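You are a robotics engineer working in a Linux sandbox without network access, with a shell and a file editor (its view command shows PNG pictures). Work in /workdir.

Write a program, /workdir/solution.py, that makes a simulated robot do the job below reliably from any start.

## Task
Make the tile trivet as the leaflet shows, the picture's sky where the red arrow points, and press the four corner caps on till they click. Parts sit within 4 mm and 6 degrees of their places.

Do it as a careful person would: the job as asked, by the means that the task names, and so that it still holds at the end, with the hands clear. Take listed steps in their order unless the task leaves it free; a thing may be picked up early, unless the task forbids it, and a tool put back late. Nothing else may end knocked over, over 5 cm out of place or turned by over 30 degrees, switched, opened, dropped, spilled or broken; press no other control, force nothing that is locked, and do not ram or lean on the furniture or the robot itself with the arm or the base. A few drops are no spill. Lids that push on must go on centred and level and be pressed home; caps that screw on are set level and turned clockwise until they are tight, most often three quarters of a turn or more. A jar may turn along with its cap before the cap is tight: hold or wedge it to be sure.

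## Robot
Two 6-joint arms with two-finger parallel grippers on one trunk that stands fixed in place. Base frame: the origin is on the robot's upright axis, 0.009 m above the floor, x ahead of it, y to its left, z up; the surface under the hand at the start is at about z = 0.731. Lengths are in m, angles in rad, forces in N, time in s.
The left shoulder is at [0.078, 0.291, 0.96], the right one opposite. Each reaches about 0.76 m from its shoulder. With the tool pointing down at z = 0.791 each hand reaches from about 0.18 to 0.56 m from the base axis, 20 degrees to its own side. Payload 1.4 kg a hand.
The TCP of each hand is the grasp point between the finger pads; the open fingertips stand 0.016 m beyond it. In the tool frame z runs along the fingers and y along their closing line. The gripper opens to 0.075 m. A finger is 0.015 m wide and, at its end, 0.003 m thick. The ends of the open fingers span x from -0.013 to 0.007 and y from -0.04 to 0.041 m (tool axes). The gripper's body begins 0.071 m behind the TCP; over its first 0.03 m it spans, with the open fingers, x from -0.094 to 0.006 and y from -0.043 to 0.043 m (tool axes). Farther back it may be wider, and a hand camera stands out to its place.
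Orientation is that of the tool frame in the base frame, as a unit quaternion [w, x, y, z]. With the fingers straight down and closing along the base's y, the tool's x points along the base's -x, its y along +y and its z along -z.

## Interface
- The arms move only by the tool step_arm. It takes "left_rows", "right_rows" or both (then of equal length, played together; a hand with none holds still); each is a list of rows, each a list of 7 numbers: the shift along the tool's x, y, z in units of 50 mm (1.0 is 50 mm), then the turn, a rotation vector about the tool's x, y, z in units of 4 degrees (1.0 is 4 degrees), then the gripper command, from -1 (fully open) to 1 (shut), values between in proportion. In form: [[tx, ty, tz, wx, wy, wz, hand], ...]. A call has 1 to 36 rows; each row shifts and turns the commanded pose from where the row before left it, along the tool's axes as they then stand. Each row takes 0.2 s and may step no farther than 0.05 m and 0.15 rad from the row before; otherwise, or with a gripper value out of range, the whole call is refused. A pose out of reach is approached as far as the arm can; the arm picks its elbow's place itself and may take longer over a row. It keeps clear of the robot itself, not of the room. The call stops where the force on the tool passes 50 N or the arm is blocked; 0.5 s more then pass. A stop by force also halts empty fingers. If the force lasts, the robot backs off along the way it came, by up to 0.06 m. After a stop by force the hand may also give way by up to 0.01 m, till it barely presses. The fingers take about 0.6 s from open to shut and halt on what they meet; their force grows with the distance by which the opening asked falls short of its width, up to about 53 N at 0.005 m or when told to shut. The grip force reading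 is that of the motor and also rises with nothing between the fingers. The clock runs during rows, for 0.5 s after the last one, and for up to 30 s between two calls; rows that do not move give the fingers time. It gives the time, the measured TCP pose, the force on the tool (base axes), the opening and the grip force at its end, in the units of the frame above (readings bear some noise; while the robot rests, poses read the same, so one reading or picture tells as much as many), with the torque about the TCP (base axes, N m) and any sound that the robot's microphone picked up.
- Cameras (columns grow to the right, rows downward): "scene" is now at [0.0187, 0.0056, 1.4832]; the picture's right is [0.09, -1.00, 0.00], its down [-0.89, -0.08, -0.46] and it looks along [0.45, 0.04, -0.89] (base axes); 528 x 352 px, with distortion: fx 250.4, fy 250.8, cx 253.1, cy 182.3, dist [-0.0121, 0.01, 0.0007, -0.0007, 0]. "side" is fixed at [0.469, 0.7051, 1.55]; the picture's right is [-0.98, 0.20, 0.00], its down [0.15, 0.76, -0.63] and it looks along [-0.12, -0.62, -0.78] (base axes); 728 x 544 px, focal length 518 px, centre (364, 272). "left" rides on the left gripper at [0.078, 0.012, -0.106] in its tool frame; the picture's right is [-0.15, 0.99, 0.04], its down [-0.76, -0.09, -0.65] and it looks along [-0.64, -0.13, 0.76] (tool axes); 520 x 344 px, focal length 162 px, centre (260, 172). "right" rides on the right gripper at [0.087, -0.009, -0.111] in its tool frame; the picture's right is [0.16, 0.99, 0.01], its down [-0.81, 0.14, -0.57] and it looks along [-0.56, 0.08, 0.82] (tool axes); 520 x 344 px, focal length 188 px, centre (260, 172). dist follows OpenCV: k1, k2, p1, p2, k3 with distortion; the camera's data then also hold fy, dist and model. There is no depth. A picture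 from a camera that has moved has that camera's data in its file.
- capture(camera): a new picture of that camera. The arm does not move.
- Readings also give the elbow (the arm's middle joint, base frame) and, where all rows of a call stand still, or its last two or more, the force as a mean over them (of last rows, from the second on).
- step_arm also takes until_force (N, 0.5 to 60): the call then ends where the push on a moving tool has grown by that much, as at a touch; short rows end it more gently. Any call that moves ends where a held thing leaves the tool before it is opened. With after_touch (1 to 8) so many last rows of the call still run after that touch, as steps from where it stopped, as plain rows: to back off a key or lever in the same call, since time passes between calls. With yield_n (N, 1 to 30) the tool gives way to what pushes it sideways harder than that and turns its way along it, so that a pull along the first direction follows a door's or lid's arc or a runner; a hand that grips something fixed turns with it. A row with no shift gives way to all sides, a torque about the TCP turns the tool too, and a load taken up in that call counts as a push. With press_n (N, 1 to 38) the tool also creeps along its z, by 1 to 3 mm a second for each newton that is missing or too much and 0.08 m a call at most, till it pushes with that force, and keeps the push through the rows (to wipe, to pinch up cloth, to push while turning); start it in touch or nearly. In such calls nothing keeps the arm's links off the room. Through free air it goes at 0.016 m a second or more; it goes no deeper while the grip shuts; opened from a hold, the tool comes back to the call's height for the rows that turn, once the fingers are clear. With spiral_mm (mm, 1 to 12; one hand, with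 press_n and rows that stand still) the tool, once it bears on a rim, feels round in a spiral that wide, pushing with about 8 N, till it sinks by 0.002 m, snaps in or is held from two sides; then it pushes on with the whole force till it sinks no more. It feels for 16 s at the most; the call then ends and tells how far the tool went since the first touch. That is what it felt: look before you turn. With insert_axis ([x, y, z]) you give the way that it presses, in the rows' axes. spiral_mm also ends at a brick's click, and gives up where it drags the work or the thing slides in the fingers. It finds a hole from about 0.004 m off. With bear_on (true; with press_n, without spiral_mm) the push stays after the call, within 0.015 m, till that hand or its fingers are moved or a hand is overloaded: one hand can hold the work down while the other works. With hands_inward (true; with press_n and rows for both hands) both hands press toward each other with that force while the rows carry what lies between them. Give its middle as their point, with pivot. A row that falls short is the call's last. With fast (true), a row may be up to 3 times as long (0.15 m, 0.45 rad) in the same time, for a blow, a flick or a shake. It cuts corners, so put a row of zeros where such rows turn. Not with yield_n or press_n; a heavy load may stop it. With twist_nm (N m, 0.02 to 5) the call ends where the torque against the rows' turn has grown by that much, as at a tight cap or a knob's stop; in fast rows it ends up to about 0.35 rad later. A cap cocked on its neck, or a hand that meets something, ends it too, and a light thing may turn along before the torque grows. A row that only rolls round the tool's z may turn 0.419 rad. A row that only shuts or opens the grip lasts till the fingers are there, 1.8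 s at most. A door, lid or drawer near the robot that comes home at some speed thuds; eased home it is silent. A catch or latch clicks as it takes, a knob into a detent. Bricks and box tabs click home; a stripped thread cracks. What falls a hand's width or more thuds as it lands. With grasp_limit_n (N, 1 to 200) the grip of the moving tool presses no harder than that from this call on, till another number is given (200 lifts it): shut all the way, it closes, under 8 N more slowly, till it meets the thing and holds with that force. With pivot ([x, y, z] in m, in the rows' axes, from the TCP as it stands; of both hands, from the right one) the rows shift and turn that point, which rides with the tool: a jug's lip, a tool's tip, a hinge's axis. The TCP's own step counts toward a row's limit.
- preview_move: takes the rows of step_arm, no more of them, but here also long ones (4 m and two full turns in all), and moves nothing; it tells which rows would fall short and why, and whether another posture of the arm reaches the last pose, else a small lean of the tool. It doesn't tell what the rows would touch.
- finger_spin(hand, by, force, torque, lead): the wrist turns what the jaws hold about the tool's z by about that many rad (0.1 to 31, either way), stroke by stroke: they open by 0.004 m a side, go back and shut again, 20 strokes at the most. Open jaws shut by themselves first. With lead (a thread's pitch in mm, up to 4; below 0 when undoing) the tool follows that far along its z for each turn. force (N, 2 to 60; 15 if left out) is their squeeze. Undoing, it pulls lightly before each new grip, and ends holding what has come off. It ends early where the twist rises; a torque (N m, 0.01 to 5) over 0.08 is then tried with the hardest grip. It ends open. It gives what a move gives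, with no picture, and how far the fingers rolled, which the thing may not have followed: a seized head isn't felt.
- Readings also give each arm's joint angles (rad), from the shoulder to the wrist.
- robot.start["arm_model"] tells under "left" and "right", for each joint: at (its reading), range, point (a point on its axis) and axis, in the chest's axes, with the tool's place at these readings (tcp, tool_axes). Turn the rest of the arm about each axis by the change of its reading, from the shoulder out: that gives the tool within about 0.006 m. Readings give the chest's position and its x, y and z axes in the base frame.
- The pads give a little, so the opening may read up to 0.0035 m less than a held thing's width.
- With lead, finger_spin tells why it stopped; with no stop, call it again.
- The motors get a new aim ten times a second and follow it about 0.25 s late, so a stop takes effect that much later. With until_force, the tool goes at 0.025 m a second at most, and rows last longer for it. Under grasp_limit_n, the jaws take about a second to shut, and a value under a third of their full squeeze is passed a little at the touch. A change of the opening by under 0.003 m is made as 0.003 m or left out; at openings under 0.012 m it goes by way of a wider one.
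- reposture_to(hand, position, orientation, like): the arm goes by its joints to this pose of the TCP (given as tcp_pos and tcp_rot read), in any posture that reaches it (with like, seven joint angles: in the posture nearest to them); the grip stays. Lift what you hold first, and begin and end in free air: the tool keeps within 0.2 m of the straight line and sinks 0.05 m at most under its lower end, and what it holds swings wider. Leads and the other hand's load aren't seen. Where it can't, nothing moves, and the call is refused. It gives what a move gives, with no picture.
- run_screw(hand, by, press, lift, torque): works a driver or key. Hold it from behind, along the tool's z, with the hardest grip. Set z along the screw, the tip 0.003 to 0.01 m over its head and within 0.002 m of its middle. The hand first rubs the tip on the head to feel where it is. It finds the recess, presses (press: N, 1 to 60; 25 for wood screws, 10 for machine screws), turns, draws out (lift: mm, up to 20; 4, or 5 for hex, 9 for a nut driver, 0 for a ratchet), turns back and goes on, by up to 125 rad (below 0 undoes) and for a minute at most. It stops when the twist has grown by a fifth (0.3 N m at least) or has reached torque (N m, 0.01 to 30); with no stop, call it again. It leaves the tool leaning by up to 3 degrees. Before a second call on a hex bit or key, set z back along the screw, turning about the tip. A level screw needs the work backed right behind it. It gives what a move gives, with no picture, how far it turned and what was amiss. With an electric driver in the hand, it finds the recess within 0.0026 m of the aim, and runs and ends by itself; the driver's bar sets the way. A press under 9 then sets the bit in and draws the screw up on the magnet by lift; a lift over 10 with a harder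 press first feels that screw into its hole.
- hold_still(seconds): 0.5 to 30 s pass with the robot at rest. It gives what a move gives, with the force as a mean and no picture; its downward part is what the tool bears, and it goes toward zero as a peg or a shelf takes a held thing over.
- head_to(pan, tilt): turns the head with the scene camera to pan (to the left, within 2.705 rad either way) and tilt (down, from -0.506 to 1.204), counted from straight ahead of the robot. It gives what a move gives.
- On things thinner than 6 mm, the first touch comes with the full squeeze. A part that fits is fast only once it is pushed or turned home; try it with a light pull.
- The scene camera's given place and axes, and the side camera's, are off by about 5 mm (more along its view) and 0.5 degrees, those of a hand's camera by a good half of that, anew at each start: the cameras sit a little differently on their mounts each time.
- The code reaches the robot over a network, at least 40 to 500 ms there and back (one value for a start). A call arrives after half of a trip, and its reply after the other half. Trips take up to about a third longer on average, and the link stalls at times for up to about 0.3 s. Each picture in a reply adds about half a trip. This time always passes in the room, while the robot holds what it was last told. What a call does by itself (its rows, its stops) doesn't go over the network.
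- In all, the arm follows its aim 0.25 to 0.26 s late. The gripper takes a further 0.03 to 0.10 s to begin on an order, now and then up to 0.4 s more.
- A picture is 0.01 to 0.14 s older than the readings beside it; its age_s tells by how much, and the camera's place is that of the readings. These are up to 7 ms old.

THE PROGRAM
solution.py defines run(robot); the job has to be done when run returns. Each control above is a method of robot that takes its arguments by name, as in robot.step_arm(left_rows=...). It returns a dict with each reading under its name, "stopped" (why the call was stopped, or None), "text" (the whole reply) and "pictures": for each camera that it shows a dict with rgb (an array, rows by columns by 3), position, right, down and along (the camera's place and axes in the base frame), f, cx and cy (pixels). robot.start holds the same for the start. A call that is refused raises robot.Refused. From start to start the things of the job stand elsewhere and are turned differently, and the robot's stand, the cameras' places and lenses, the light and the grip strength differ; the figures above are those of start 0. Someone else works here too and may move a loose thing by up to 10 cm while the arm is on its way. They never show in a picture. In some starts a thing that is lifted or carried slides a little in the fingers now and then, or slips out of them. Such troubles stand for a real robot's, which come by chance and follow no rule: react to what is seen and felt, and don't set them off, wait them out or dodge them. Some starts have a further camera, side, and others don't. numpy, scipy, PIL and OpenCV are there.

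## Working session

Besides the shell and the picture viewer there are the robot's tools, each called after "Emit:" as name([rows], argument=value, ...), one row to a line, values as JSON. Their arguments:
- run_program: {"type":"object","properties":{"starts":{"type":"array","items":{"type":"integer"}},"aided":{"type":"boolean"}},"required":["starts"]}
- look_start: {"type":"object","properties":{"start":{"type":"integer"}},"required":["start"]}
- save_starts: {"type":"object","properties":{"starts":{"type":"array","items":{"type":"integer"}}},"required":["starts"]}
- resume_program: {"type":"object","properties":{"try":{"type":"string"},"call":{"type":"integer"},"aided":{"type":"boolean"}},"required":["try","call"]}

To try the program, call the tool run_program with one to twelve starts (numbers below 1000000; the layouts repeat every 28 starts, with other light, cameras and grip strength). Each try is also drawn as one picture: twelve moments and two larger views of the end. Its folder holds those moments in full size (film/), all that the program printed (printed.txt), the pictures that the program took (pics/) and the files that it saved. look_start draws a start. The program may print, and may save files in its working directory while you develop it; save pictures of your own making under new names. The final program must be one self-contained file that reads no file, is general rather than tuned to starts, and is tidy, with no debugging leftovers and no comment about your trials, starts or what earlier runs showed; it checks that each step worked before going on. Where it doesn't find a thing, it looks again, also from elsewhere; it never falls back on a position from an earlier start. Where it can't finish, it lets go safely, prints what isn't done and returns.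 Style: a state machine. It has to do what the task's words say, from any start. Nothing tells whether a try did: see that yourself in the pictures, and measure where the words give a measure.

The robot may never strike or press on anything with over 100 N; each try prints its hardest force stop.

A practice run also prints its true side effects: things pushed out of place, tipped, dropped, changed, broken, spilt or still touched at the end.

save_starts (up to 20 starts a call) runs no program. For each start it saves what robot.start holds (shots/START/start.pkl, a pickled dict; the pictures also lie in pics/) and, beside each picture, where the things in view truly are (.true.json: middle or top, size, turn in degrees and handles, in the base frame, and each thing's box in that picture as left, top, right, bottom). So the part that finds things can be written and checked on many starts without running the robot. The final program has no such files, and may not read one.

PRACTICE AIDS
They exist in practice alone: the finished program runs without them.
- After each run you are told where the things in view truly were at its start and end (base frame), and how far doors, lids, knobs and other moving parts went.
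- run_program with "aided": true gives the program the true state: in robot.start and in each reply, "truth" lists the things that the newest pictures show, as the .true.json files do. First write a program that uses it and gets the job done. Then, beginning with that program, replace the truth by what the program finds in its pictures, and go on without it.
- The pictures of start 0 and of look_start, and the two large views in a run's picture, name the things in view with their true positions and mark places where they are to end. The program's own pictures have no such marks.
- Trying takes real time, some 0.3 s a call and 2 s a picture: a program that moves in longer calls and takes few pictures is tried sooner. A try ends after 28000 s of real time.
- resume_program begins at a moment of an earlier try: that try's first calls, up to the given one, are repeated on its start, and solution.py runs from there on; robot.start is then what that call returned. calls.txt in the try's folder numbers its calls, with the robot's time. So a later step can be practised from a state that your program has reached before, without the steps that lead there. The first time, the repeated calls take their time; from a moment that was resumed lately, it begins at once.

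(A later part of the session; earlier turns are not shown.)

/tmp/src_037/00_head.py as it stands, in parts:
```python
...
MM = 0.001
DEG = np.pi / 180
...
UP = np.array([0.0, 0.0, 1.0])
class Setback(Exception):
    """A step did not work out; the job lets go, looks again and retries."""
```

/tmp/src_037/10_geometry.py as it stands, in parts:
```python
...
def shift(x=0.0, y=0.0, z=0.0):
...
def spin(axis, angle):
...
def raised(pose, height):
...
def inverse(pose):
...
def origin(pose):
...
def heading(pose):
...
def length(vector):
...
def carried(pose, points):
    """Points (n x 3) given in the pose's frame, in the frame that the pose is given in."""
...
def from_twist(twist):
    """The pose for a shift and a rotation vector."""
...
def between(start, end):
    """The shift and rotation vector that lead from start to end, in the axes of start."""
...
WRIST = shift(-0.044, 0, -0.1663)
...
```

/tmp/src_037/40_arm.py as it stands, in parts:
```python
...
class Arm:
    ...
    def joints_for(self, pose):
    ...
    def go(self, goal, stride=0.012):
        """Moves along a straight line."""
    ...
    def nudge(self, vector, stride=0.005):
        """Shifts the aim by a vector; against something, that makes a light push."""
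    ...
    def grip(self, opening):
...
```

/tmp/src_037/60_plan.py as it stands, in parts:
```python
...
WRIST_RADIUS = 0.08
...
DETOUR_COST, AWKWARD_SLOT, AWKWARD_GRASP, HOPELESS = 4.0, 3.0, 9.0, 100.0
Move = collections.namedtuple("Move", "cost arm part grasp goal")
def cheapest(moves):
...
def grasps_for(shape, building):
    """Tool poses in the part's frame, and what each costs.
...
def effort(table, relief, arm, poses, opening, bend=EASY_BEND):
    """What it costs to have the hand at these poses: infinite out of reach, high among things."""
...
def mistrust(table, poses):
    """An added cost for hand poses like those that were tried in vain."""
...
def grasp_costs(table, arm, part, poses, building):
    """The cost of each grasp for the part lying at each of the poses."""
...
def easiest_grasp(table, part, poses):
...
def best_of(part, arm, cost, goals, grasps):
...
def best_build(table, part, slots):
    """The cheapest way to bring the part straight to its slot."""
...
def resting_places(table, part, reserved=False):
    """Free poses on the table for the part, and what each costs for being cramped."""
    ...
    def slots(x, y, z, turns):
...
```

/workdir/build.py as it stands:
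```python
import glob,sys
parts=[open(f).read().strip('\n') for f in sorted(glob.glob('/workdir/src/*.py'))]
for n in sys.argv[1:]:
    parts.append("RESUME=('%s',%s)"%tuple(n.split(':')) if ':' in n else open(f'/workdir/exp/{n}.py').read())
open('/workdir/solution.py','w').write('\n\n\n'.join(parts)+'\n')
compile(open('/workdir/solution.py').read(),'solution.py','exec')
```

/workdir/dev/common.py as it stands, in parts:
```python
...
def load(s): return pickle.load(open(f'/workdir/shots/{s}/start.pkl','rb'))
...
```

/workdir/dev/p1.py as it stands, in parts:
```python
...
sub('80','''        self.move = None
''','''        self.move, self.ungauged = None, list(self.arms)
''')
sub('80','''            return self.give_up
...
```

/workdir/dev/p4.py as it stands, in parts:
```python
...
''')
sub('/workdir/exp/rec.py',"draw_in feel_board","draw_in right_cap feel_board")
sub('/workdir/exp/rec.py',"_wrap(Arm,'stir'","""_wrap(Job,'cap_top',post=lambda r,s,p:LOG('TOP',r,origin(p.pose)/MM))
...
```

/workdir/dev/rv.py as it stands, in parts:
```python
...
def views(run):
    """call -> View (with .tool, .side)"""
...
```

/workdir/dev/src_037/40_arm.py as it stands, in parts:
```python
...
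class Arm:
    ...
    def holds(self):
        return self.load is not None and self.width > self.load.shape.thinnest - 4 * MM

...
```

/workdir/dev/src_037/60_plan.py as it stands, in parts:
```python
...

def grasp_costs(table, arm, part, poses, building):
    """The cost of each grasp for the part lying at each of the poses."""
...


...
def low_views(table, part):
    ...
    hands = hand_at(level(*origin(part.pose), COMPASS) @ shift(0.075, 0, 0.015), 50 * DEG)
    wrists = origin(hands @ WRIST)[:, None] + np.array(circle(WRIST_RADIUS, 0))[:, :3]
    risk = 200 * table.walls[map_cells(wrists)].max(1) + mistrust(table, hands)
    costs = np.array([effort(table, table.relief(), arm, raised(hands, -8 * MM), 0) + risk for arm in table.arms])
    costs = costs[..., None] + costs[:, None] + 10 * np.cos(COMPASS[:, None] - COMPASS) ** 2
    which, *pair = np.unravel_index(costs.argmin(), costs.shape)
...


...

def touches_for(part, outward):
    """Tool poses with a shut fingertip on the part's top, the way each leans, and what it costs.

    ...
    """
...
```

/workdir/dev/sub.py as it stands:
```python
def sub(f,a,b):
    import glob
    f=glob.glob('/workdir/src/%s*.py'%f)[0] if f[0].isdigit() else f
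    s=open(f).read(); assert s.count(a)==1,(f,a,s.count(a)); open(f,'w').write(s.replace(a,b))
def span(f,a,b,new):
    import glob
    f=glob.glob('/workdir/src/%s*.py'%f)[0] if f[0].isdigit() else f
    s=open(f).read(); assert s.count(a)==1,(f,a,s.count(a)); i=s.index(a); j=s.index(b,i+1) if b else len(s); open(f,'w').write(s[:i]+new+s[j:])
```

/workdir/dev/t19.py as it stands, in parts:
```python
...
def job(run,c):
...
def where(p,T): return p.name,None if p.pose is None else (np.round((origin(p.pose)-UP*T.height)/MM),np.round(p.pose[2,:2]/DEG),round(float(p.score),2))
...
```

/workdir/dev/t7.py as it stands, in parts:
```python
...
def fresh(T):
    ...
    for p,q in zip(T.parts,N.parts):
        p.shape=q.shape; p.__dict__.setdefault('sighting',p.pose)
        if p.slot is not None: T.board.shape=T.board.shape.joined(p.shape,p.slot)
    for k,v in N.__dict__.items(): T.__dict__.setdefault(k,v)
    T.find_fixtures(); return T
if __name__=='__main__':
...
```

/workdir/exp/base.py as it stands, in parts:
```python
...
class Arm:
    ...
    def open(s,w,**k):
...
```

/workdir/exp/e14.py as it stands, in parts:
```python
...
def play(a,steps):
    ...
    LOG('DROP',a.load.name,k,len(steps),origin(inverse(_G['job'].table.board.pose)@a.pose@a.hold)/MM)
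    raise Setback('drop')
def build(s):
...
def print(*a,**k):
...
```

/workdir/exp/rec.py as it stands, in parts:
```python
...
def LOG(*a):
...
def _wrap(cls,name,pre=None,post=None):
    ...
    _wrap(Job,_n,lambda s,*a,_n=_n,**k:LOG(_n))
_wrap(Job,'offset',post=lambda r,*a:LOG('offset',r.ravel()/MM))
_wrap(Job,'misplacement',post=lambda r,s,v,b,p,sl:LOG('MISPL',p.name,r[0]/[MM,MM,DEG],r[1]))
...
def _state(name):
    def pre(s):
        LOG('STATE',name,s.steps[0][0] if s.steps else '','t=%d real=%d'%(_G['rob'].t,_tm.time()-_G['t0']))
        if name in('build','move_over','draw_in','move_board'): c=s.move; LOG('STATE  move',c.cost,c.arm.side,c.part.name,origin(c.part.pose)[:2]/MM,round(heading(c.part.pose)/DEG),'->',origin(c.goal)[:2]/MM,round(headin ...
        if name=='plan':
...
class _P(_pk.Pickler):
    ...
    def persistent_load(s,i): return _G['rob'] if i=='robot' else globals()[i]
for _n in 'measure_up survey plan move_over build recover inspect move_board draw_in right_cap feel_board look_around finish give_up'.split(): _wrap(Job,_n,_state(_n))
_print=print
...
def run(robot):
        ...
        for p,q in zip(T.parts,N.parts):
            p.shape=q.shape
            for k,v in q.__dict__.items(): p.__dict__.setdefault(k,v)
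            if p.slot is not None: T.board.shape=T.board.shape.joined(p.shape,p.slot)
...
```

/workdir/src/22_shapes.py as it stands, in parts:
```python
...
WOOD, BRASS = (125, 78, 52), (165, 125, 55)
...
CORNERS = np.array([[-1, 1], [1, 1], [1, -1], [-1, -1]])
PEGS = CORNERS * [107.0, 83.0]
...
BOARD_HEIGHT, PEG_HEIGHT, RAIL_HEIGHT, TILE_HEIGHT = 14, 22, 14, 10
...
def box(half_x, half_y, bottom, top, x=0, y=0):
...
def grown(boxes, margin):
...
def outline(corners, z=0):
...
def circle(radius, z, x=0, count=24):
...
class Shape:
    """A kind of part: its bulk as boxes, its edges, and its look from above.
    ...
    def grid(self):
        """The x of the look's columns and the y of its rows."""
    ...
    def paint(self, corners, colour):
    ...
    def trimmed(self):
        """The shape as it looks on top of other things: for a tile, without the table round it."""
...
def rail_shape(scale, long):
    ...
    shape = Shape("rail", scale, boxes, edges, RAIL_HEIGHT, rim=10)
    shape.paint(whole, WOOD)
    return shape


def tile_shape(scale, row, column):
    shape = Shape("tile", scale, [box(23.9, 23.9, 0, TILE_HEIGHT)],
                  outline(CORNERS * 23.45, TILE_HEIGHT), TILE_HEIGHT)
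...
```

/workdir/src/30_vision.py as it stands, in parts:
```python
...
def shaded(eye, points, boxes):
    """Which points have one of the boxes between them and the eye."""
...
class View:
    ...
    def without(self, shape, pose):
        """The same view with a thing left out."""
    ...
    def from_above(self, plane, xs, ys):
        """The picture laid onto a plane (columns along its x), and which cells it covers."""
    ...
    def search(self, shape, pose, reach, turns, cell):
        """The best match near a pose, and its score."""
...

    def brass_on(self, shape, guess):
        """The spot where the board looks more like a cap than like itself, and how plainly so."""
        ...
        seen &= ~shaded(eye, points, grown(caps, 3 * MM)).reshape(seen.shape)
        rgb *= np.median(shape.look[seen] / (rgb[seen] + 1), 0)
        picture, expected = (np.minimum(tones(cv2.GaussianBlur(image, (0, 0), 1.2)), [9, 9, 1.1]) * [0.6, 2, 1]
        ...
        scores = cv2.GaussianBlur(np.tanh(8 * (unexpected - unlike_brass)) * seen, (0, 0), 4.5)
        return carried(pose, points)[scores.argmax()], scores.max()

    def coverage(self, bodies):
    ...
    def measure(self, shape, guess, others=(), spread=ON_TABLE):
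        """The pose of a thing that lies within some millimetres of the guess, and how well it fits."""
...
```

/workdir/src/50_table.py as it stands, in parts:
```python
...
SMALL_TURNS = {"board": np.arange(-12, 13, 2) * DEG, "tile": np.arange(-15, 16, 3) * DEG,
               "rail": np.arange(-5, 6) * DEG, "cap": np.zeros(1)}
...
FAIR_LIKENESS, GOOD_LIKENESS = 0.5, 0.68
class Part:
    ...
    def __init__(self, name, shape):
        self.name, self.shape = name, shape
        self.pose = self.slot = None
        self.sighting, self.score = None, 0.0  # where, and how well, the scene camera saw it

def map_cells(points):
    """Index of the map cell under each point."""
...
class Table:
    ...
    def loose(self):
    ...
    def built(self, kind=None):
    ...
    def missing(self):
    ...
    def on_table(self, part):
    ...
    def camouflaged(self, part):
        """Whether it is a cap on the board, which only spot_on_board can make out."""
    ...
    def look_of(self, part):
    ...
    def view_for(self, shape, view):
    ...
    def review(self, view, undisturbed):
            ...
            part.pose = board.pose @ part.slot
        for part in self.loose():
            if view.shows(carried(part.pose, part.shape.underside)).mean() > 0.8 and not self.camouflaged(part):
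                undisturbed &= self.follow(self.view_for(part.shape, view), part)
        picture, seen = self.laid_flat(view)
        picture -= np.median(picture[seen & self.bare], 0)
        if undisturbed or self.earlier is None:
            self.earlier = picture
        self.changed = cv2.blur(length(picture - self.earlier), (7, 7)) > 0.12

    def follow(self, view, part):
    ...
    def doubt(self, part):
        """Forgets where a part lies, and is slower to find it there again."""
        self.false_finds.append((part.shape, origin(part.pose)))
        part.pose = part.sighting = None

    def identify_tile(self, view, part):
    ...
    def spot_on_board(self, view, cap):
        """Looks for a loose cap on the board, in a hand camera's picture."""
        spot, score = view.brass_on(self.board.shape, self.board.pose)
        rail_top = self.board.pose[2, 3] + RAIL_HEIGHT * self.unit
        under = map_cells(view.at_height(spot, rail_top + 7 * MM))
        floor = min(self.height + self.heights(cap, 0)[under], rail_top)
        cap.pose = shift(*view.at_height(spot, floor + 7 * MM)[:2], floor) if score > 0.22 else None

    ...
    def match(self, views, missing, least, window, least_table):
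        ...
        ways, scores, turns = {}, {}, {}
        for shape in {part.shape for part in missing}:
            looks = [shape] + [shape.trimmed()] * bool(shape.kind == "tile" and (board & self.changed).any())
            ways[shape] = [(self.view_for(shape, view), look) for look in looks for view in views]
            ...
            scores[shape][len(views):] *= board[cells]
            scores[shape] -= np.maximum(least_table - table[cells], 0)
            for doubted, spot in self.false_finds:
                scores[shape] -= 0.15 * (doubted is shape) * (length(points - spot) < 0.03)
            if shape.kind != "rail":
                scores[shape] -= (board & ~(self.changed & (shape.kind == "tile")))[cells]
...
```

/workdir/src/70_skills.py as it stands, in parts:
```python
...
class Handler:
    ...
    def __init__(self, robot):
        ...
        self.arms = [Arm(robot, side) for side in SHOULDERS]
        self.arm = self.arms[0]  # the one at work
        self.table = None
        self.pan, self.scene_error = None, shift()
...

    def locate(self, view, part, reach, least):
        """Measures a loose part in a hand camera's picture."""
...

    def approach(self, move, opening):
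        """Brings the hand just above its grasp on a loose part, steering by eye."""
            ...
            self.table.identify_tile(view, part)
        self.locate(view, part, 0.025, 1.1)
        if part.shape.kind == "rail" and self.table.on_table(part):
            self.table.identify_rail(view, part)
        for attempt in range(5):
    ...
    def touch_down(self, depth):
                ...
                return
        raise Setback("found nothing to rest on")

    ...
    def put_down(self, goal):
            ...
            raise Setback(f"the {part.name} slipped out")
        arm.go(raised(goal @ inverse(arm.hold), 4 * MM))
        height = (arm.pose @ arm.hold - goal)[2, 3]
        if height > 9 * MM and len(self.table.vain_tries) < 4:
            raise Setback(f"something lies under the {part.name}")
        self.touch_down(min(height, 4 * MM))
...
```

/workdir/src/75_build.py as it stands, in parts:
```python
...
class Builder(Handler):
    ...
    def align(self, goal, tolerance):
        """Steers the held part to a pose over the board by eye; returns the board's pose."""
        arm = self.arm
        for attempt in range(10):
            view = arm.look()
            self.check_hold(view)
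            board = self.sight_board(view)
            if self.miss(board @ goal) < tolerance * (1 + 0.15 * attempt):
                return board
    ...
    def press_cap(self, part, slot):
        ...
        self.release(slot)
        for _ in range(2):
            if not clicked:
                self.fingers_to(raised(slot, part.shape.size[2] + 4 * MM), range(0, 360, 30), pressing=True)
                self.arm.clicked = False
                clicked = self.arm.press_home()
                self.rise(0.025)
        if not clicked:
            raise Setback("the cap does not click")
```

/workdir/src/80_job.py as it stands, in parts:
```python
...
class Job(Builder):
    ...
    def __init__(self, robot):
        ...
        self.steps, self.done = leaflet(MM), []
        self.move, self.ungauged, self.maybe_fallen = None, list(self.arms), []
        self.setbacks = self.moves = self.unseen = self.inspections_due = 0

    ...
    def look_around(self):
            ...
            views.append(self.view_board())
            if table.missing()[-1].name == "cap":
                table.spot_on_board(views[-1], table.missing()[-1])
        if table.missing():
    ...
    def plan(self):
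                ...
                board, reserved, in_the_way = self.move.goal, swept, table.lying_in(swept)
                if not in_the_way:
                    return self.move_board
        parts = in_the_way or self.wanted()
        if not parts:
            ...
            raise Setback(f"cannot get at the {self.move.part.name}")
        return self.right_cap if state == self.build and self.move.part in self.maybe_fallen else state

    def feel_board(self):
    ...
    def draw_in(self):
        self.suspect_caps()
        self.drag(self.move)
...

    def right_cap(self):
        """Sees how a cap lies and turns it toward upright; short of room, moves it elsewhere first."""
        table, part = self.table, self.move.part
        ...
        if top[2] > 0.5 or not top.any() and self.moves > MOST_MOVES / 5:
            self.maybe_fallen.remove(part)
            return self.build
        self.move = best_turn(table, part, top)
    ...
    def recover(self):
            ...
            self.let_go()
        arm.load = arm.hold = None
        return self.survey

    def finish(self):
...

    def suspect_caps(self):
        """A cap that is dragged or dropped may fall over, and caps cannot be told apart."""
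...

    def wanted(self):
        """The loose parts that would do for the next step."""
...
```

```bash
cd /workdir && python - <<'E'
import sys,re; sys.path.insert(0,'dev')
from sub import sub,span
sub('22','''def tile_shape(scale, row, column):
''','''def fallen_rail_shape(scale, long):
    """A rail on its side, with its top toward y; only its ends tell which way round that is."""
    end, lap = (PEGS[1, 0] + 10, RAIL_HEIGHT / 2) if long else (PEGS[1, 1] + 10, -RAIL_HEIGHT / 2)
    half = np.array([[end - 20.3, -lap], [end - 20.3, 0], [end, 0], [end, lap]])
    edges = outline(np.r_[half, half[::-1] * [-1, 1]], 19.6)
    edges += 2 * [sample for sample in edges if abs(sample[0]) > end - 21]
    shape = Shape("rail", scale, [box(end, abs(lap), 0, 19.6)], edges, 19.6, rim=10)
    shape.paint(CORNERS * [end, lap], WOOD)
    return shape


def tile_shape(scale, row, column):
''')
sub('22','''    shape.paint(whole, WOOD)
''','''    shape.paint(whole, WOOD)
    shape.on_side = fallen_rail_shape(scale, long)
''')
span('30','    def brass_on(self, shape, guess):','        rgb *= np.median(','''    def brass_on(self, shape, guess, own_brass):
        """Points on the board, and how much more each looks like a cap than like the board."""
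        pose, _ = self.measure(shape, guess)
        points = np.dstack(np.meshgrid(*shape.grid(), shape.face)).reshape(-1, 3)
        rgb, seen = self.from_above(pose @ shift(z=shape.face), *shape.grid())
        seen &= ~shaded(origin(inverse(pose) @ self.pose), points, grown(own_brass, 3 * MM)).reshape(seen.shape)
''')
sub('30',"        return carried(pose, points)[scores.argmax()], scores.max()\n","        return carried(pose, points), scores.ravel()\n")
sub('40',"        return self.load is not None and self.width > self.load.shape.thinnest - 4 * MM","        return self.load is not None and not self.opening and self.width > self.load.shape.thinnest - 4 * MM")
sub('50','''        self.name, self.shape = name, shape
        self.pose = self.slot = None
''','''        self.name, self.shape, self.upright = name, shape, shape
        self.pose = self.slot = None
        self.maybe_fallen = False
''')
sub('50','''        self.false_finds.append((part.shape, origin(part.pose)))
        part.pose = part.sighting = None
''','''        self.false_finds.append((part.name, self.area([part], 0.02)))
        part.pose = part.sighting = None

    def misgivings(self, name, cells):
        return sum(0.15 * area[cells] for doubted, area in self.false_finds if doubted == name)
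''')
span('50','        spot, score = view.brass_on(','        rail_top =','''        for part in self.loose():
            view = view if part is cap else view.without(part.shape, part.pose)
        boxes = self.board.shape.boxes
        fitted_caps, pegs = boxes[boxes[:, 0, 2] > 0.01], boxes[boxes[:, 1, 2] > 0.018]
        points, scores = view.brass_on(self.board.shape, self.board.pose,
                                       fitted_caps if len(self.built("rail")) == 4 else pegs)
        scores -= self.misgivings("cap", map_cells(points))
        spot = points[scores.argmax()]
''')
sub('50',"floor) if score > 0.22 else None","floor) if scores.max() > 0.22 else None")
sub('50','''        for shape in {part.shape for part in missing}:
''','''        for name, shape in {(part.name, part.shape) for part in missing}:
''')
sub('50','''            scores[shape] -= np.maximum(least_table - table[cells], 0)
            for doubted, spot in self.false_finds:
                scores[shape] -= 0.15 * (doubted is shape) * (length(points - spot) < 0.03)
''','''            scores[shape] -= np.maximum(least_table - table[cells], 0) + self.misgivings(name, cells)
''')
sub('60','''def touches_for(part, outward):
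''','''def best_roll(table, part):
    """The cheapest way to take a rail that lies on its side and lean it over so that it falls upright."""
    grasps = raised(grasps_for(part.shape, False)[0], 8 * MM)
    places, cramped = resting_places(table, part)
    goals = places @ spin(X, 55 * DEG) @ shift(0, part.shape.size[1])
    later = (DETOUR_COST + 3 * cramped + 5 * length(origin(places) - origin(part.pose)))[:, None]
    return cheapest(best_of(part, arm, 3 * grasp_costs(table, arm, part, part.pose[None], False) + later
                            + effort(table, table.relief(part), arm, goals[:, None] @ grasps, part.shape.thinnest),
                            goals, grasps) for arm in table.arms)


def touches_for(part, outward):
''')
span('70','    def locate(self','    def approach(','''    def sight(self, view, part, shape, reach, turn=0.0):
        """How well, at best, a loose part in a hand camera's picture fits a shape, and at which pose."""
        table, plain, finds = self.table, self.table.view_for(shape, view), []
        for rest in table.rests(part):
            guess, score = plain.search(shape if table.on_table(part) else shape.trimmed(), rest @ spin(Z, turn),
                                        reach + abs(rest - part.pose)[2, 3], SMALL_TURNS[shape.kind], 1.5 * MM)
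            pose, share = (plain if shape.kind == "cap" else view).measure(shape, guess, table.solids(part))
            finds.append(((score + share) * (min(score, share) > 0.3) - 0.08 * bool(finds), pose))
        return max(finds, key=lambda find: find[0])

    def locate(self, view, part, reach, least):
        """Measures a loose part in a hand camera's picture."""
        if self.table.camouflaged(part):
            self.table.spot_on_board(view, part)
        else:
            merit, pose = self.sight(view, part, part.shape, reach)
            if merit < least - 0.15 * (part.name == "cap"):
                self.table.doubt(part)
            else:
                part.pose = pose
        if part.pose is None:
            raise Setback(f"the {part.name} is not where it was seen")

    def check_posture(self, view, rail):
        """Sees whether a rail lies upright or on one of its sides."""
        believed, _ = self.sight(view, rail, rail.shape, 0.025)
        postures = (rail.upright, 0), (rail.upright.on_side, 0), (rail.upright.on_side, np.pi)
        merit, pose, shape = max(((*self.sight(view, rail, shape, 0.025, turn), shape) for shape, turn in postures),
                                 key=lambda find: find[0])
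        if merit > max(believed + 0.03, 1.1):
            rail.shape, rail.pose, rail.sighting, rail.score = shape, pose, None, FAIR_LIKENESS
            raise Setback(f"the {rail.name} lies on another face")

''')
sub('70','''        self.locate(view, part, 0.025, 1.1)
        if part.shape.kind == "rail" and self.table.on_table(part):
''','''        if part.shape.kind == "rail" and part.maybe_fallen:
            self.check_posture(view, part)
        self.locate(view, part, 0.025, 1.1)
        if part.shape.kind == "rail" and self.table.on_table(part):
''')
span('70','''        arm = self.arm
        arm.nudge(-UP * (depth + 2 * MM))''','        raise Setback("found nothing','''        arm, aim = self.arm, self.arm.pose[2, 3] - depth - 2 * MM
        arm.nudge(-UP * (depth + 2 * MM))
        for _ in range(8):
            before, aim = arm.pose[2, 3], aim - 2 * MM
            arm.nudge(-UP * 2 * MM)
            if before - arm.pose[2, 3] < 0.5 * MM:
                if before - aim > 5 * MM:  # or the fingers would snap down as they open
                    arm.nudge(UP * (before - aim - 3 * MM))
                return
''')
sub('70','''        arm.load = arm.hold = None
        self.rise(0.025)
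''','''        if arm.load and abs(arm.pose[2, 1]) > 0.6:  # one finger is under the part
            arm.nudge(arm.pose[:3, 2] * [-0.03, -0.03, 0], 0.015)
        arm.load = arm.hold = None
        self.rise(0.025)
''')
sub('70','''        arm.go(raised(goal @ inverse(arm.hold), 4 * MM))
        height = (arm.pose @ arm.hold - goal)[2, 3]
        if height > 9 * MM and len(self.table.vain_tries) < 4:
''','''        for _ in range(2):
            arm.go(raised(goal @ inverse(arm.hold), 4 * MM))
            height = (arm.pose @ arm.hold - goal)[2, 3]
            if height < 8 * MM:
                break
        if height > 8 * MM and len(self.table.vain_tries) < 4:
''')
sub('75','''            board = self.sight_board(view)
            if self.miss(''','''            seen = self.sight_board(view)
            board = seen if attempt < 4 else board @ from_twist(between(board, seen) / (attempt - 2))
            if self.miss(''')
sub('75','''by eye; returns the board's pose."""
        arm = self.arm
''','''by eye; returns the board's pose.

        Where that takes many looks, they disagree, and it goes by their mean.
        """
        arm, board = self.arm, None
''')
sub('80',"        self.move, self.ungauged, self.maybe_fallen = None, list(self.arms), []\n","        self.move, self.ungauged = None, list(self.arms)\n")
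sub('80','''            if table.missing()[-1].name == "cap":
''','''            if table.missing()[-1].name == "cap" and table.missing()[-1].maybe_fallen:
''')
sub('80','''            if not in_the_way:
                options.append((best_build(table, part, slots[part.name]), self.build))
''','''            if part.shape is not part.upright:
                options.append((best_roll(table, part), self.right_rail))
                continue
            if not in_the_way:
                options.append((best_build(table, part, slots[part.name]), self.build))
''')
sub('80','''        return self.right_cap if state == self.build and self.move.part in self.maybe_fallen else state
''','''        suspect_cap = self.move.part.name == "cap" and self.move.part.maybe_fallen
        return self.right_cap if state == self.build and suspect_cap else state
''')
sub('80','''    def right_cap(self):
''','''    def right_rail(self):
        self.move_over()
        self.move.part.shape = self.move.part.upright
        return self.survey

    def right_cap(self):
''')
sub('80',"            self.maybe_fallen.remove(part)\n","            part.maybe_fallen = False\n")
span('80','    def suspect_caps(self):','    def wanted(','''    def suspect_fall(self):
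        """A part that is dragged or dropped may fall over, and like parts cannot be told apart."""
        for part in self.table.parts:
            part.maybe_fallen |= self.move is not None and part.name == self.move.part.name

''')
f='src/80_job.py'; s=open(f).read(); open(f,'w').write(s.replace('self.suspect_caps()','self.suspect_fall()'))
sub('/workdir/exp/rec.py',"right_cap feel_board","right_cap right_rail feel_board")
sub('/workdir/exp/rec.py',"'draw_in','move_board'):","'draw_in','move_board','right_rail'):")
sub('/workdir/exp/rec.py',"_wrap(Job,'offset',","_wrap(Job,'sight',post=lambda r,s,v,p,sh,re,t=0:p.maybe_fallen and sh.kind=='rail' and re>.02 and LOG('POSTURE','up' if sh is p.upright else 'side',round(t),r[0]))\n_wrap(Job,'offset',")
sub('/workdir/exp/e14.py',"    raise Setback('drop')","    a.grip(0); raise Setback('drop')")
sub('/workdir/dev/t7.py',"p.__dict__.setdefault('sighting',p.pose)","p.upright=q.shape; p.__dict__.setdefault('maybe_fallen',False)")
sub('/workdir/dev/t7.py',"    T.find_fixtures(); return T","    T.false_finds=[f for f in T.false_finds if isinstance(f[0],str)]; T.find_fixtures(); return T")
sub('/workdir/exp/rec.py',"            p.shape=q.shape\n","            p.shape=p.upright=q.shape\n")
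E
grep -n "look_of" src/*.py; cd dev; cat > u2.py <<'E'
from t19 import *
run='040_start1037'; V=views(run)
for c in 325,496,514,532,551,441,463:
    H,T=job(run,c); v=V[c]
    p=min((p for p in T.loose() if p.name=='short rail'),key=lambda p:length(origin(p.pose)-origin(v.tool)))
    t=time.time()
    print(c,[round(H.sight(v,p,sh,.025,tu)[0],2) for sh,tu in((p.upright,0),(p.upright.on_side,0),(p.upright.on_side,np.pi))],round(heading(p.pose)/DEG),round(time.time()-t,1))
    try: H.check_posture(v,p)
    except Setback as e:
        t=time.time(); m=best_roll(T,p); print(e,where(p,T),m.cost,m.arm.side,origin(m.goal),m.arm.joints_for(m.goal@m.grasp),origin(m.grasp),round(time.time()-t,1))
E
python u2.py
```

```text
src/50_table.py:81:    def look_of(self, part):
src/50_table.py:181:        pose, score = view.search(self.look_of(part), before, 0.021, SMALL_TURNS[part.shape.kind], 3 * MM)
325 [np.float64(1.05), np.float64(1.27), np.float64(1.19)] 51 2.7
the short rail lies on another face ('short rail', (array([450., 292.,  14.]), array([-0., -0.]), 0.5)) 4.976320438391534 left [0.34 0.36 0.74] [-0.18  1.05  1.54  1.06  0.82  0.69] [0.02 0.   0.03] 0.5
496 [np.float64(1.15), np.float64(1.53), np.float64(1.49)] 51 6.1
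the short rail lies on another face ('short rail', (array([419., 391.,  10.]), array([  4., -15.]), 0.5)) 5.002744105989064 left [0.24 0.3  0.74] [0.14 1.04 1.71 1.32 0.1  1.5 ] [-0.    0.    0.03] 0.5
514 [np.float64(1.2), np.float64(1.44), np.float64(1.46)] 54 2.6
the short rail lies on another face ('short rail', (array([408., 376.,   8.]), array([-4., 16.]), 0.5)) 4.661464953388474 left [0.3  0.3  0.74] [-0.41  1.05  1.66  1.33  0.28 -1.79] [ 0.   -0.    0.03] 0.5
532 [np.float64(1.13), np.float64(1.56), np.float64(1.4)] 54 6.2
the short rail lies on another face ('short rail', (array([416., 394.,   9.]), array([ 4., -6.]), 0.5)) 5.154780724647482 left [0.3  0.3  0.74] [-0.27  1.09  1.52  1.33  0.56  1.23] [-0.    0.    0.03] 0.5
551 [np.float64(1.17), np.float64(1.53), np.float64(1.45)] 54 5.5
the short rail lies on another face ('short rail', (array([420., 393.,   8.]), array([  4., -14.]), 0.5)) 6.828453992875301 left [0.3  0.36 0.74] [-0.51  0.74  2.34  0.1   0.97 -0.09] [0.05 0.   0.03] 0.5
441 [np.float64(1.8), np.float64(1.21), np.float64(1.17)] -85 0.8
463 [np.float64(1.74), np.float64(1.31), np.float64(1.32)] -165 0.8
```

```bash
cd /workdir && cat > exp/e15.py <<'E'
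# ---- practice only: tip a rail onto its side and right it again
_rng=np.random.default_rng(); _plan=Job.plan
def _tip(s,part):
    T=s.table; sign=_rng.choice([-1,1]); ang=_rng.choice([68,75])
    grasps=raised(grasps_for(part.shape,False)[0],5.5*MM); places,cramped=resting_places(T,part)
    goals=places@spin(X,sign*ang*DEG)@shift(0,sign*part.shape.size[1])
    later=(3*cramped+_rng.random(len(places)))[:,None]
    s.move=cheapest(best_of(part,a,3*grasp_costs(T,a,part,part.pose[None],False)+later+effort(T,T.relief(part),a,raised(goals[:,None]@grasps,5*MM),part.shape.thinnest),goals,grasps) for a in T.arms)
    LOG('DROP',part.name,sign*ang,s.move.cost,origin(s.move.goal)/MM,heading(s.move.goal)/DEG,s.move.arm.joints_for(s.move.goal@s.move.grasp))
    s.move_over(); s.suspect_fall(); part.pose=None
def _trial(s):
    T=s.table
    while s.ungauged: s.feel_board()
    s.survey(); steps=s.steps
    globals()['best_tow']=lambda *a:(Move(1,*[None]*4),None)
    for n in range(4):
        name=['short rail','long rail'][n%2]; s.steps=steps[2*(n%2):]
        part=min(s.wanted(),key=lambda p:easiest_grasp(T,p,p.pose[None])[0]); s.wanted=lambda:[part]*(part.pose is not None)
        try: _tip(s,part)
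        except Setback as e: LOG('PRINT',e); s.recover()
        st=s.survey; s.moves=0
        for k in range(25):
            try:
                if st==s.plan: st=_plan(s)
                if st in(s.build,s.move_over):
                    s.approach(s.move,.03); LOG('PRINT upright'); s.rise(.03); break
                st=st()
            except Setback as e: LOG('PRINT',e); st=s.recover
        del s.wanted; T.vain_tries.clear(); s.survey()
    s.overview()
Job.plan=_trial
_P.reducer_override=lambda s,o:(int,()) if getattr(o,'__name__','')=='<lambda>' else NotImplemented
E
python build.py rec e15
```

```text
(no output)
```

Emit:
run_program(starts=[1076,1075,1037], aided=true)

```text
start 1076: the program ran to its end; ended at 456 s after 278 calls; force stops 0; side effects: none; picture: runs/041_start1076/film.png
truly, at the start (base frame, m): trivet board middle [0.509, -0.063, 0.761], turned 166.0 degrees; short rail middle [0.398, 0.225, 0.75], turned -82.0 degrees; long rail middle [0.266, -0.059, 0.75], turned -90.0 degrees; short rail middle [0.365, -0.415, 0.75], turned -77.0 degrees; long rail middle [0.357, -0.051, 0.75], turned -101.0 degrees; sun tile middle [0.487, -0.275, 0.748], turned 5.0 degrees; cloud tile middle [0.427, -0.378, 0.748], turned 134.0 degrees; balloon tile middle [0.681, 0.274, 0.748], turned 113.0 degrees; birds tile middle [0.549, 0.108, 0.748], turned 92.0 degrees; peak tile middle [0.324, -0.564, 0.748], turned 87.0 degrees; ridge tile middle [0.573, 0.215, 0.748], turned 13.0 degrees; basket tile middle [0.516, -0.414, 0.748], turned 53.0 degrees; house tile middle [0.495, 0.193, 0.748], turned -97.0 degrees; swan tile middle [0.556, -0.317, 0.748], turned -106.0 degrees; boat tile middle [0.653, 0.148, 0.748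], turned -1.0 degrees; fir tile middle [0.279, -0.369, 0.748], turned -180.0 degrees
truly, at the end (base frame, m): trivet board middle [0.509, -0.063, 0.761], turned 166.0 degrees; short rail middle [0.366, 0.298, 0.75], turned -12.0 degrees; long rail middle [0.559, -0.635, 0.75], turned 103.0 degrees; short rail middle [0.365, -0.415, 0.75], turned -77.0 degrees; long rail middle [0.373, -0.672, 0.75], turned -180.0 degrees; sun tile middle [0.487, -0.275, 0.748], turned 5.0 degrees; cloud tile middle [0.427, -0.378, 0.748], turned 134.0 degrees; balloon tile middle [0.681, 0.274, 0.748], turned 113.0 degrees; birds tile middle [0.549, 0.108, 0.748], turned 92.0 degrees; peak tile middle [0.324, -0.564, 0.748], turned 87.0 degrees; ridge tile middle [0.573, 0.215, 0.748], turned 13.0 degrees; basket tile middle [0.516, -0.414, 0.748], turned 53.0 degrees; house tile middle [0.495, 0.193, 0.748], turned -97.0 degrees; swan tile middle [0.556, -0.317, 0.748], turned -106.0 degrees; boat tile middle [0.653, 0.148, 0.748], turned -1.0 degrees; fir tile middle [0.279, -0.369, 0.748], turned -180.0 degrees

start 1075: the program ran to its end; ended at 456 s after 288 calls; force stops 0; side effects: none; picture: runs/041_start1075/film.png
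truly, at the start (base frame, m): trivet board middle [0.492, -0.068, 0.75], turned -105.0 degrees; short rail middle [0.494, 0.149, 0.739], turned 164.0 degrees; long rail middle [0.285, -0.073, 0.739], turned -95.0 degrees; short rail middle [0.359, -0.03, 0.739], turned 73.0 degrees; long rail middle [0.347, -0.324, 0.739], turned 87.0 degrees; sun tile middle [0.694, 0.298, 0.737], turned -79.0 degrees; cloud tile middle [0.378, 0.237, 0.737], turned -113.0 degrees; balloon tile middle [0.503, 0.245, 0.737], turned -146.0 degrees; birds tile middle [0.631, 0.214, 0.737], turned 159.0 degrees; peak tile middle [0.615, -0.269, 0.737], turned -106.0 degrees; ridge tile middle [0.249, -0.367, 0.737], turned -122.0 degrees; basket tile middle [0.644, 0.069, 0.737], turned -90.0 degrees; house tile middle [0.495, -0.413, 0.737], turned -23.0 degrees; swan tile middle [0.747, 0.221, 0.737], turned -96.0 degrees; boat tile middle [0.279, -0.494, 0.737], turned -171.0 degrees; fir tile middle [0.504, -0.558, 0.737], turned -177.0 degrees
truly, at the end (base frame, m): trivet board middle [0.487, -0.074, 0.75], turned -101.0 degrees; short rail middle [0.516, 0.163, 0.739], turned 145.0 degrees; long rail middle [0.327, -0.301, 0.739], turned -90.0 degrees; short rail middle [0.405, -0.558, 0.739], turned -59.0 degrees; long rail middle [0.41, -0.673, 0.739], turned -15.0 degrees; sun tile middle [0.694, 0.298, 0.737], turned -79.0 degrees; cloud tile middle [0.378, 0.237, 0.737], turned -113.0 degrees; balloon tile middle [0.503, 0.245, 0.737], turned -146.0 degrees; birds tile middle [0.631, 0.214, 0.737], turned 159.0 degrees; peak tile middle [0.615, -0.269, 0.737], turned -106.0 degrees; ridge tile middle [0.249, -0.367, 0.737], turned -122.0 degrees; basket tile middle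 [0.644, 0.069, 0.737], turned -90.0 degrees; house tile middle [0.495, -0.413, 0.737], turned -23.0 degrees; swan tile middle [0.747, 0.221, 0.737], turned -96.0 degrees; boat tile middle [0.279, -0.494, 0.737], turned -171.0 degrees; fir tile middle [0.511, -0.539, 0.737], turned -179.0 degrees

start 1037: the program ran to its end; ended at 465 s after 277 calls; force stops 0; side effects: none; picture: runs/041_start1037/film.png
truly, at the start (base frame, m): trivet board middle [0.496, 0.086, 0.751], turned -78.0 degrees; short rail middle [0.269, 0.34, 0.74], turned -67.0 degrees; long rail middle [0.282, 0.027, 0.74], turned -74.0 degrees; short rail middle [0.33, -0.24, 0.74], turned -85.0 degrees; long rail middle [0.334, 0.066, 0.74], turned -78.0 degrees; sun tile middle [0.636, 0.458, 0.738], turned -35.0 degrees; cloud tile middle [0.6, -0.375, 0.738], turned 142.0 degrees; balloon tile middle [0.498, 0.404, 0.738], turned 80.0 degrees; birds tile middle [0.675, -0.302, 0.738], turned 26.0 degrees; peak tile middle [0.479, -0.169, 0.738], turned -162.0 degrees; ridge tile middle [0.667, -0.156, 0.738], turned 101.0 degrees; basket tile middle [0.546, 0.513, 0.738], turned 122.0 degrees; house tile middle [0.408, 0.248, 0.738], turned -17.0 degrees; swan tile middle [0.586, -0.156, 0.738], turned 44.0 degrees; boat tile middle [0.348, 0.424, 0.738], turned -1.0 degrees; fir tile middle [0.564, 0.364, 0.738], turned 13.0 degrees
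truly, at the end (base frame, m): trivet board middle [0.496, 0.086, 0.751], turned -78.0 degrees; short rail middle [0.269, 0.34, 0.74], turned -67.0 degrees; long rail middle [0.453, -0.515, 0.74], turned 164.0 degrees; short rail middle [0.591, -0.428, 0.74], turned -39.0 degrees; long rail middle [0.334, 0.066, 0.74], turned -78.0 degrees; sun tile middle [0.636, 0.458, 0.738], turned -35.0 degrees; cloud tile middle [0.6, -0.375, 0.738], turned 142.0 degrees; balloon tile middle [0.498, 0.404, 0.738], turned 80.0 degrees; birds tile middle [0.675, -0.302, 0.738], turned 26.0 degrees; peak tile middle [0.479, -0.169, 0.738], turned -162.0 degrees; ridge tile middle [0.667, -0.156, 0.738], turned 101.0 degrees; basket tile middle [0.546, 0.513, 0.738], turned 122.0 degrees; house tile middle [0.408, 0.248, 0.738], turned -17.0 degrees; swan tile middle [0.586, -0.156, 0.738], turned 44.0 degrees; boat tile middle [0.348, 0.424, 0.738], turned -1.0 degrees; fir tile middle [0.564, 0.364, 0.738], turned 13.0 degrees
```

```bash
cd /workdir && for s in 1076 1075 1037; do echo == $s; ./lg 041_start$s 0 999 'DROP|PRINT|POSTURE|grip 0.0 [1-9]' | sed -E 's/POSTURE //; s/grip 0.0 ([0-9.]*).*/w\1/' | cut -c1-100 | tr '\n' ';'; echo; done; ./lg 041_start1076 118 135 | grep -v "fit\|search"
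```

```text
== 1076
116 DROP short rail -75 3.49 [441.2 257.8 755.7] 30.0 [0.4 1 2.1 -0.4 -1.3 0.4];123 w18.5;140 up 0 1.9;140 up 0 1.9;140 side 0 1.29;140 side 3 1.3;140 up 0 1.9;142 PRINT upright;146 DROP long rail -75 3.47 [542.4 -639.4 755.7] 105.0 [-0.9 1.4 1.1 -0.3 1.1 -1];157 w18.5;175 up 0 1.86;175 up 0 1.86;175 side 0 1.34;175 side 3 1.39;175 up 0 1.86;181 PRINT upright;185 DROP short rail 68 0.0 [360.9 303.5 755.3] -15.0 [-0.6 1 1.7 0.9 1.1 0.6];188 up 0 1.86;188 up 0 1.86;188 side 0 1.26;188 side 3 1.34;188 up 0 1.86;192 w18.5;209 up 0 1.36;209 up 0 1.36;209 side 0 1.54;209 side 3 1.81;209 PRINT the short rail lies on another face;217 side 0 1.84;217 up 0 1.38;217 side 0 1.84;217 side 3 1.64;217 side 0 1.84;221 w12.7;238 up 0 1.89;238 up 0 1.89;238 side 0 1.31;238 side 3 1.25;238 up 0 1.89;240 PRINT upright;244 DROP long rail -75 3.48 [360 -662.5 755.7] 0.0 [-0.5 1.1 2 -1.1 -1.1 1.1];247 up 0 1.83;247 up 0 1.83;247 side 0 1.29;247 side 3 1.35;247 up 0 1.83;253 w18.5;271 up 0 1.82;271 up 0 1.82;271 side 0 1.39;271 side 3 1.29;271 up 0 1.82;273 PRINT upright;
== 1075
116 DROP short rail 68 1.03 [521.9 163.3 739.3] -30.0 [-0.7 1.2 1.4 0.5 1.2 0];126 w19.3;144 up 0 1.83;144 up 0 1.83;144 side 0 1.42;144 side 3 1.45;144 up 0 1.83;146 PRINT upright;150 DROP long rail -68 0.02 [419 -663.6 739.3] -15.0 [-0.4 1.3 1.2 0.4 -1.2 0.4];157 w19.3;175 up 0 1.77;175 up 0 1.77;175 side 0 1.25;175 side 3 1.26;175 up 0 1.77;179 PRINT upright;183 DROP short rail -68 0.01 [380 -583.8 739.3] 0.0 [-0.3 1 1.9 -0.3 -1.1 0.6];186 up 0 1.65;186 up 0 1.65;186 side 0 1.12;186 side 3 1.18;186 up 0 1.65;191 w19.3;207 up 0 1.13;207 up 0 1.13;207 side 0 1.68;207 side 3 1.55;207 PRINT the short rail lies on another face;215 side 0 1.67;215 up 0 1.23;215 side 0 1.67;215 side 3 1.52;215 side 0 1.67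;222 w13.3;238 up 0 1.55;238 up 0 1.55;238 side 0 1.36;238 side 3 1.25;238 up 0 1.55;242 PRINT upright;246 DROP long rail 75 3.62 [360.7 -317.5 739.7] -15.0 [-0.6 1.2 1.6 1.4 1.1 0.9];249 up 0 1.71;249 up 0 1.71;249 side 0 1.23;249 side 3 1.22;249 up 0 1.71;253 w19.3;259 PRINT stopped in row 5 (right hand): the arm was blocked (forearm on something outside); the com;279 up 0 1.8;279 up 0 1.8;279 side 0 1.4;279 side 3 1.34;279 up 0 1.8;283 PRINT upright;
== 1037
111 DROP short rail -68 0.0 [543.6 -521 747.2] 75.0 [-0.4 1 2.2 -1.4 0.1 1.7];121 w19.5;139 up 0 1.78;139 up 0 1.78;139 side 0 1.4;139 side 3 1.41;139 up 0 1.78;139 PRINT the hand does not get over the short rail;147 up 0 1.51;147 up 0 1.51;147 side 0 1.18;147 side 3 1.2;147 up 0 1.51;163 up 0 1.74;163 up 0 1.74;163 side 0 1.18;163 side 3 1.21;163 up 0 1.74;165 PRINT upright;170 DROP long rail -75 3.16 [402.2 -378.7 747.6] 120.0 [-0.8 1 2.4 -1 1.2 -0.7];183 w19.5;200 up 0 1.85;200 up 0 1.85;200 side 0 1.44;200 side 3 1.52;200 up 0 1.85;202 PRINT upright;206 DROP short rail 75 3.38 [561.8 -458.2 747.6] -45.0 [-0.7 1.4 1 0.3 1.3 -0.4];209 up 0 1.74;209 up 0 1.74;209 side 0 1.22;209 side 3 1.26;209 up 0 1.74;219 w19.5;236 up 0 1.75;236 up 0 1.75;236 side 0 1.31;236 side 3 1.28;236 up 0 1.75;238 PRINT upright;242 DROP long rail -68 0.21 [439 -503.6 747.2] -15.0 [-0.1 1.4 1 1.1 -1.2 -0.4];245 up 0 1.88;245 up 0 1.88;245 side 0 1.51;245 side 3 1.61;245 up 0 1.88;253 w19.2;270 up 0 1.85;270 up 0 1.85;270 side 0 1.47;270 side 3 1.41;270 up 0 1.85;272 PRINT upright;
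118 go [1 0 1.1] left [-1 -0.3 0.4] [0.1 -0.2 0]
120 go [3.2 1.2 -25.6] left [-0.9 0.1 -1.6] [0.2 0.2 -0.2]
122 go [-0.8 0.4 -21] left [-0.6 0.2 -0.7] [0.2 0.2 0.1]
123 grip 0.0 18.5 [-0.6 0.5 -0.4]
124 go [0 0 20] left [1.1 -0.3 0.8] [-0.1 -0.1 0.2]
125 put_down
125 travel left [429.9 278.3 807.1] [0.4 0.8 2.1 -0.3 -1.3 0.4]
127 go [0 3.8 1.1] left [0.8 -2.4 0.5] [0.1 0 0.3]
128 go [0.8 -2.4 -40.5] left [-0.6 0 -1.8] [-0.1 0.3 0.1]
128 touch_down
129 nudge [0 0 -6] -> [1.5 0 0.2] [0.6 0.2 -1] [-1.4 2 4.7]
130 nudge [0 0 -2] -> [-0.1 -0.4 0.8] [0.6 0.3 0.1] [-1.7 0.9 5]
131 nudge [0 0 5.2] -> [-0.2 0 0.9] [0 0.1 0.1] [-0.2 0.4 0.9]
131 let_go
132 grip 27.5 27.4 [0.3 0.4 0.1]
133 nudge [-14.5 25.2 0] -> [-14 24.9 -0.4] [0 -0.1 0.3] [-0.1 -1.1 1]
134 go [0 0 25] left [0.3 0 2.1] [-0.1 0 0.4]
134 STATE survey short rail t=226 real=191
134 travel left [200 560 976] [1.1 0.2 1.6 1.3 0 0]
```

```bash
cd /workdir/dev && python show.py 041_start1076:209:130,0,390,172 :223:130,0,390,172 :238:130,0,390,172 041_start1075:207:130,0,390,172 :224:130,0,390,172 :238:130,0,390,172
```

```text
(no output)
```

View /workdir/v/a.png

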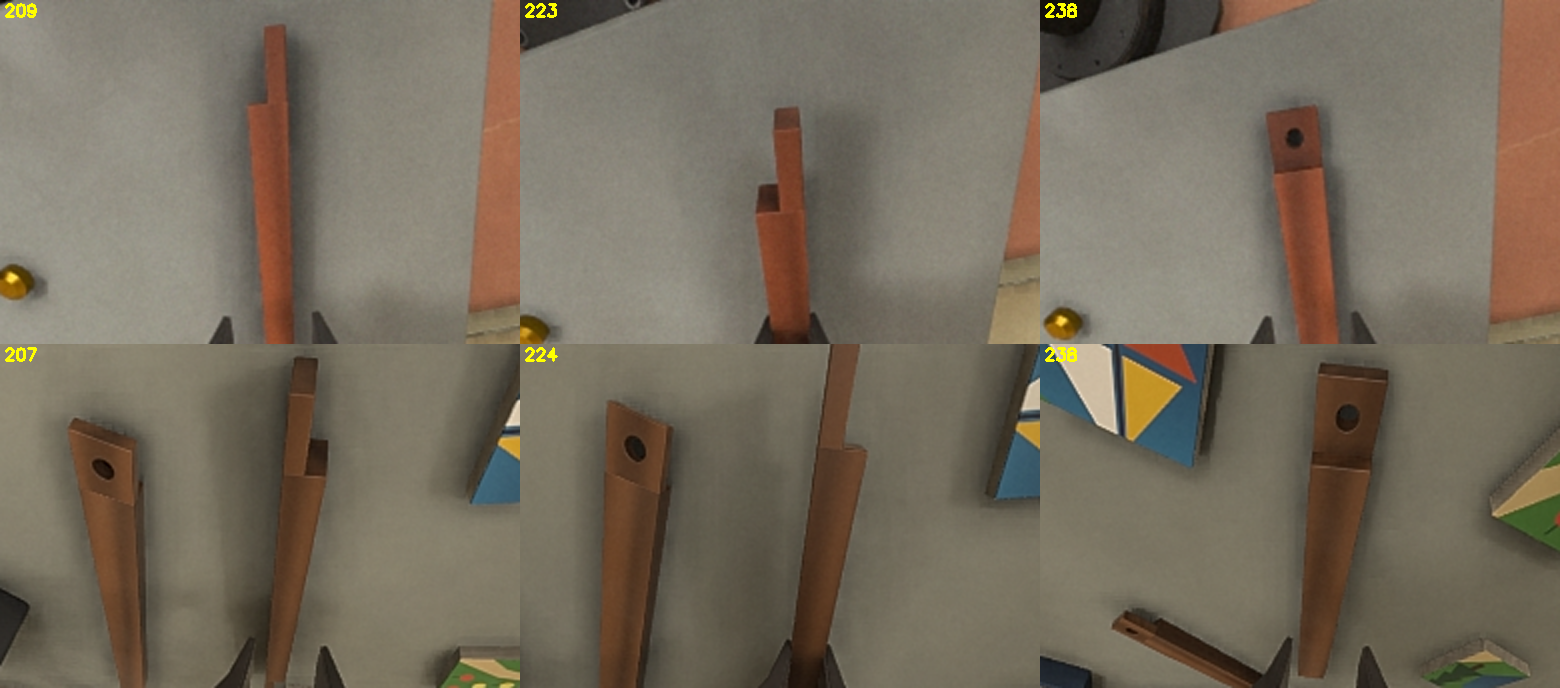

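```bash
cd /workdir && python - <<'E'
import sys,re; sys.path.insert(0,'dev')
from sub import sub,span
span('60','def best_roll(','def touches_for(','''def best_roll(table, part):
    """The cheapest way to take a rail that lies on its side and lean it over so that it falls upright."""
    grasps = raised(grasps_for(part.shape, True)[0], 8 * MM)
    places, cramped = resting_places(table, part)
    goals = places @ spin(X, 55 * DEG) @ shift(0, part.shape.size[1])
    hands = goals[:, None] @ grasps
    later = (DETOUR_COST + 3 * cramped + 5 * length(origin(places) - origin(part.pose)))[:, None]
    return cheapest(best_of(part, arm, grasp_costs(table, arm, part, part.pose[None], True) + later
                            + leaning_effort(table, table.relief(part), arm, hands, part.shape.thinnest),
                            goals, grasps) for arm in table.arms)


''')
span('60','    wrists = origin(hands @ WRIST)','    costs = costs[..., None]','''    costs = np.array([leaning_effort(table, table.relief(), arm, raised(hands, -8 * MM), 0) for arm in table.arms])
''')
sub('60','''def grasp_costs(table''','''def leaning_effort(table, relief, arm, poses, opening):
    """The effort for a hand that leans so far that its wrist, too, needs room."""
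    wrists = origin(poses @ WRIST)[..., None, :] + np.array(circle(WRIST_RADIUS, 0))[:, :3]
    return (effort(table, relief, arm, poses, opening) + mistrust(table, poses)
            + 200 * table.walls[map_cells(wrists)].max(-1))


def grasp_costs(table''')
sub('80','''            if part.shape is not part.upright:
                options.append((best_roll(table, part), self.right_rail))
                continue
            if not in_the_way:
                options.append((best_build(table, part, slots[part.name]), self.build))
''','''            if part.shape is not part.upright and table.on_table(part):
                options.append((best_roll(table, part), self.right_rail))
            elif not in_the_way:
                options.append((best_build(table, part, slots[part.name]), self.build))
''')
sub('60',"    later = (DETOUR_COST + 3 * cramped + 5 * length","    later = (cramped + 2 * length")
sub('50','''    def look_of(self, part):
        return part.shape if self.on_table(part) else part.shape.trimmed()

''','')
sub('50','''        pose, score = view.search(self.look_of(part), before, 0.021, SMALL_TURNS[part.shape.kind], 3 * MM)
''','''        look = part.shape if self.on_table(part) else part.shape.trimmed()
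        pose, score = view.search(look, before, 0.021, SMALL_TURNS[part.shape.kind], 3 * MM)
''')
E
python build.py rec e14
```

```text
(no output)
```

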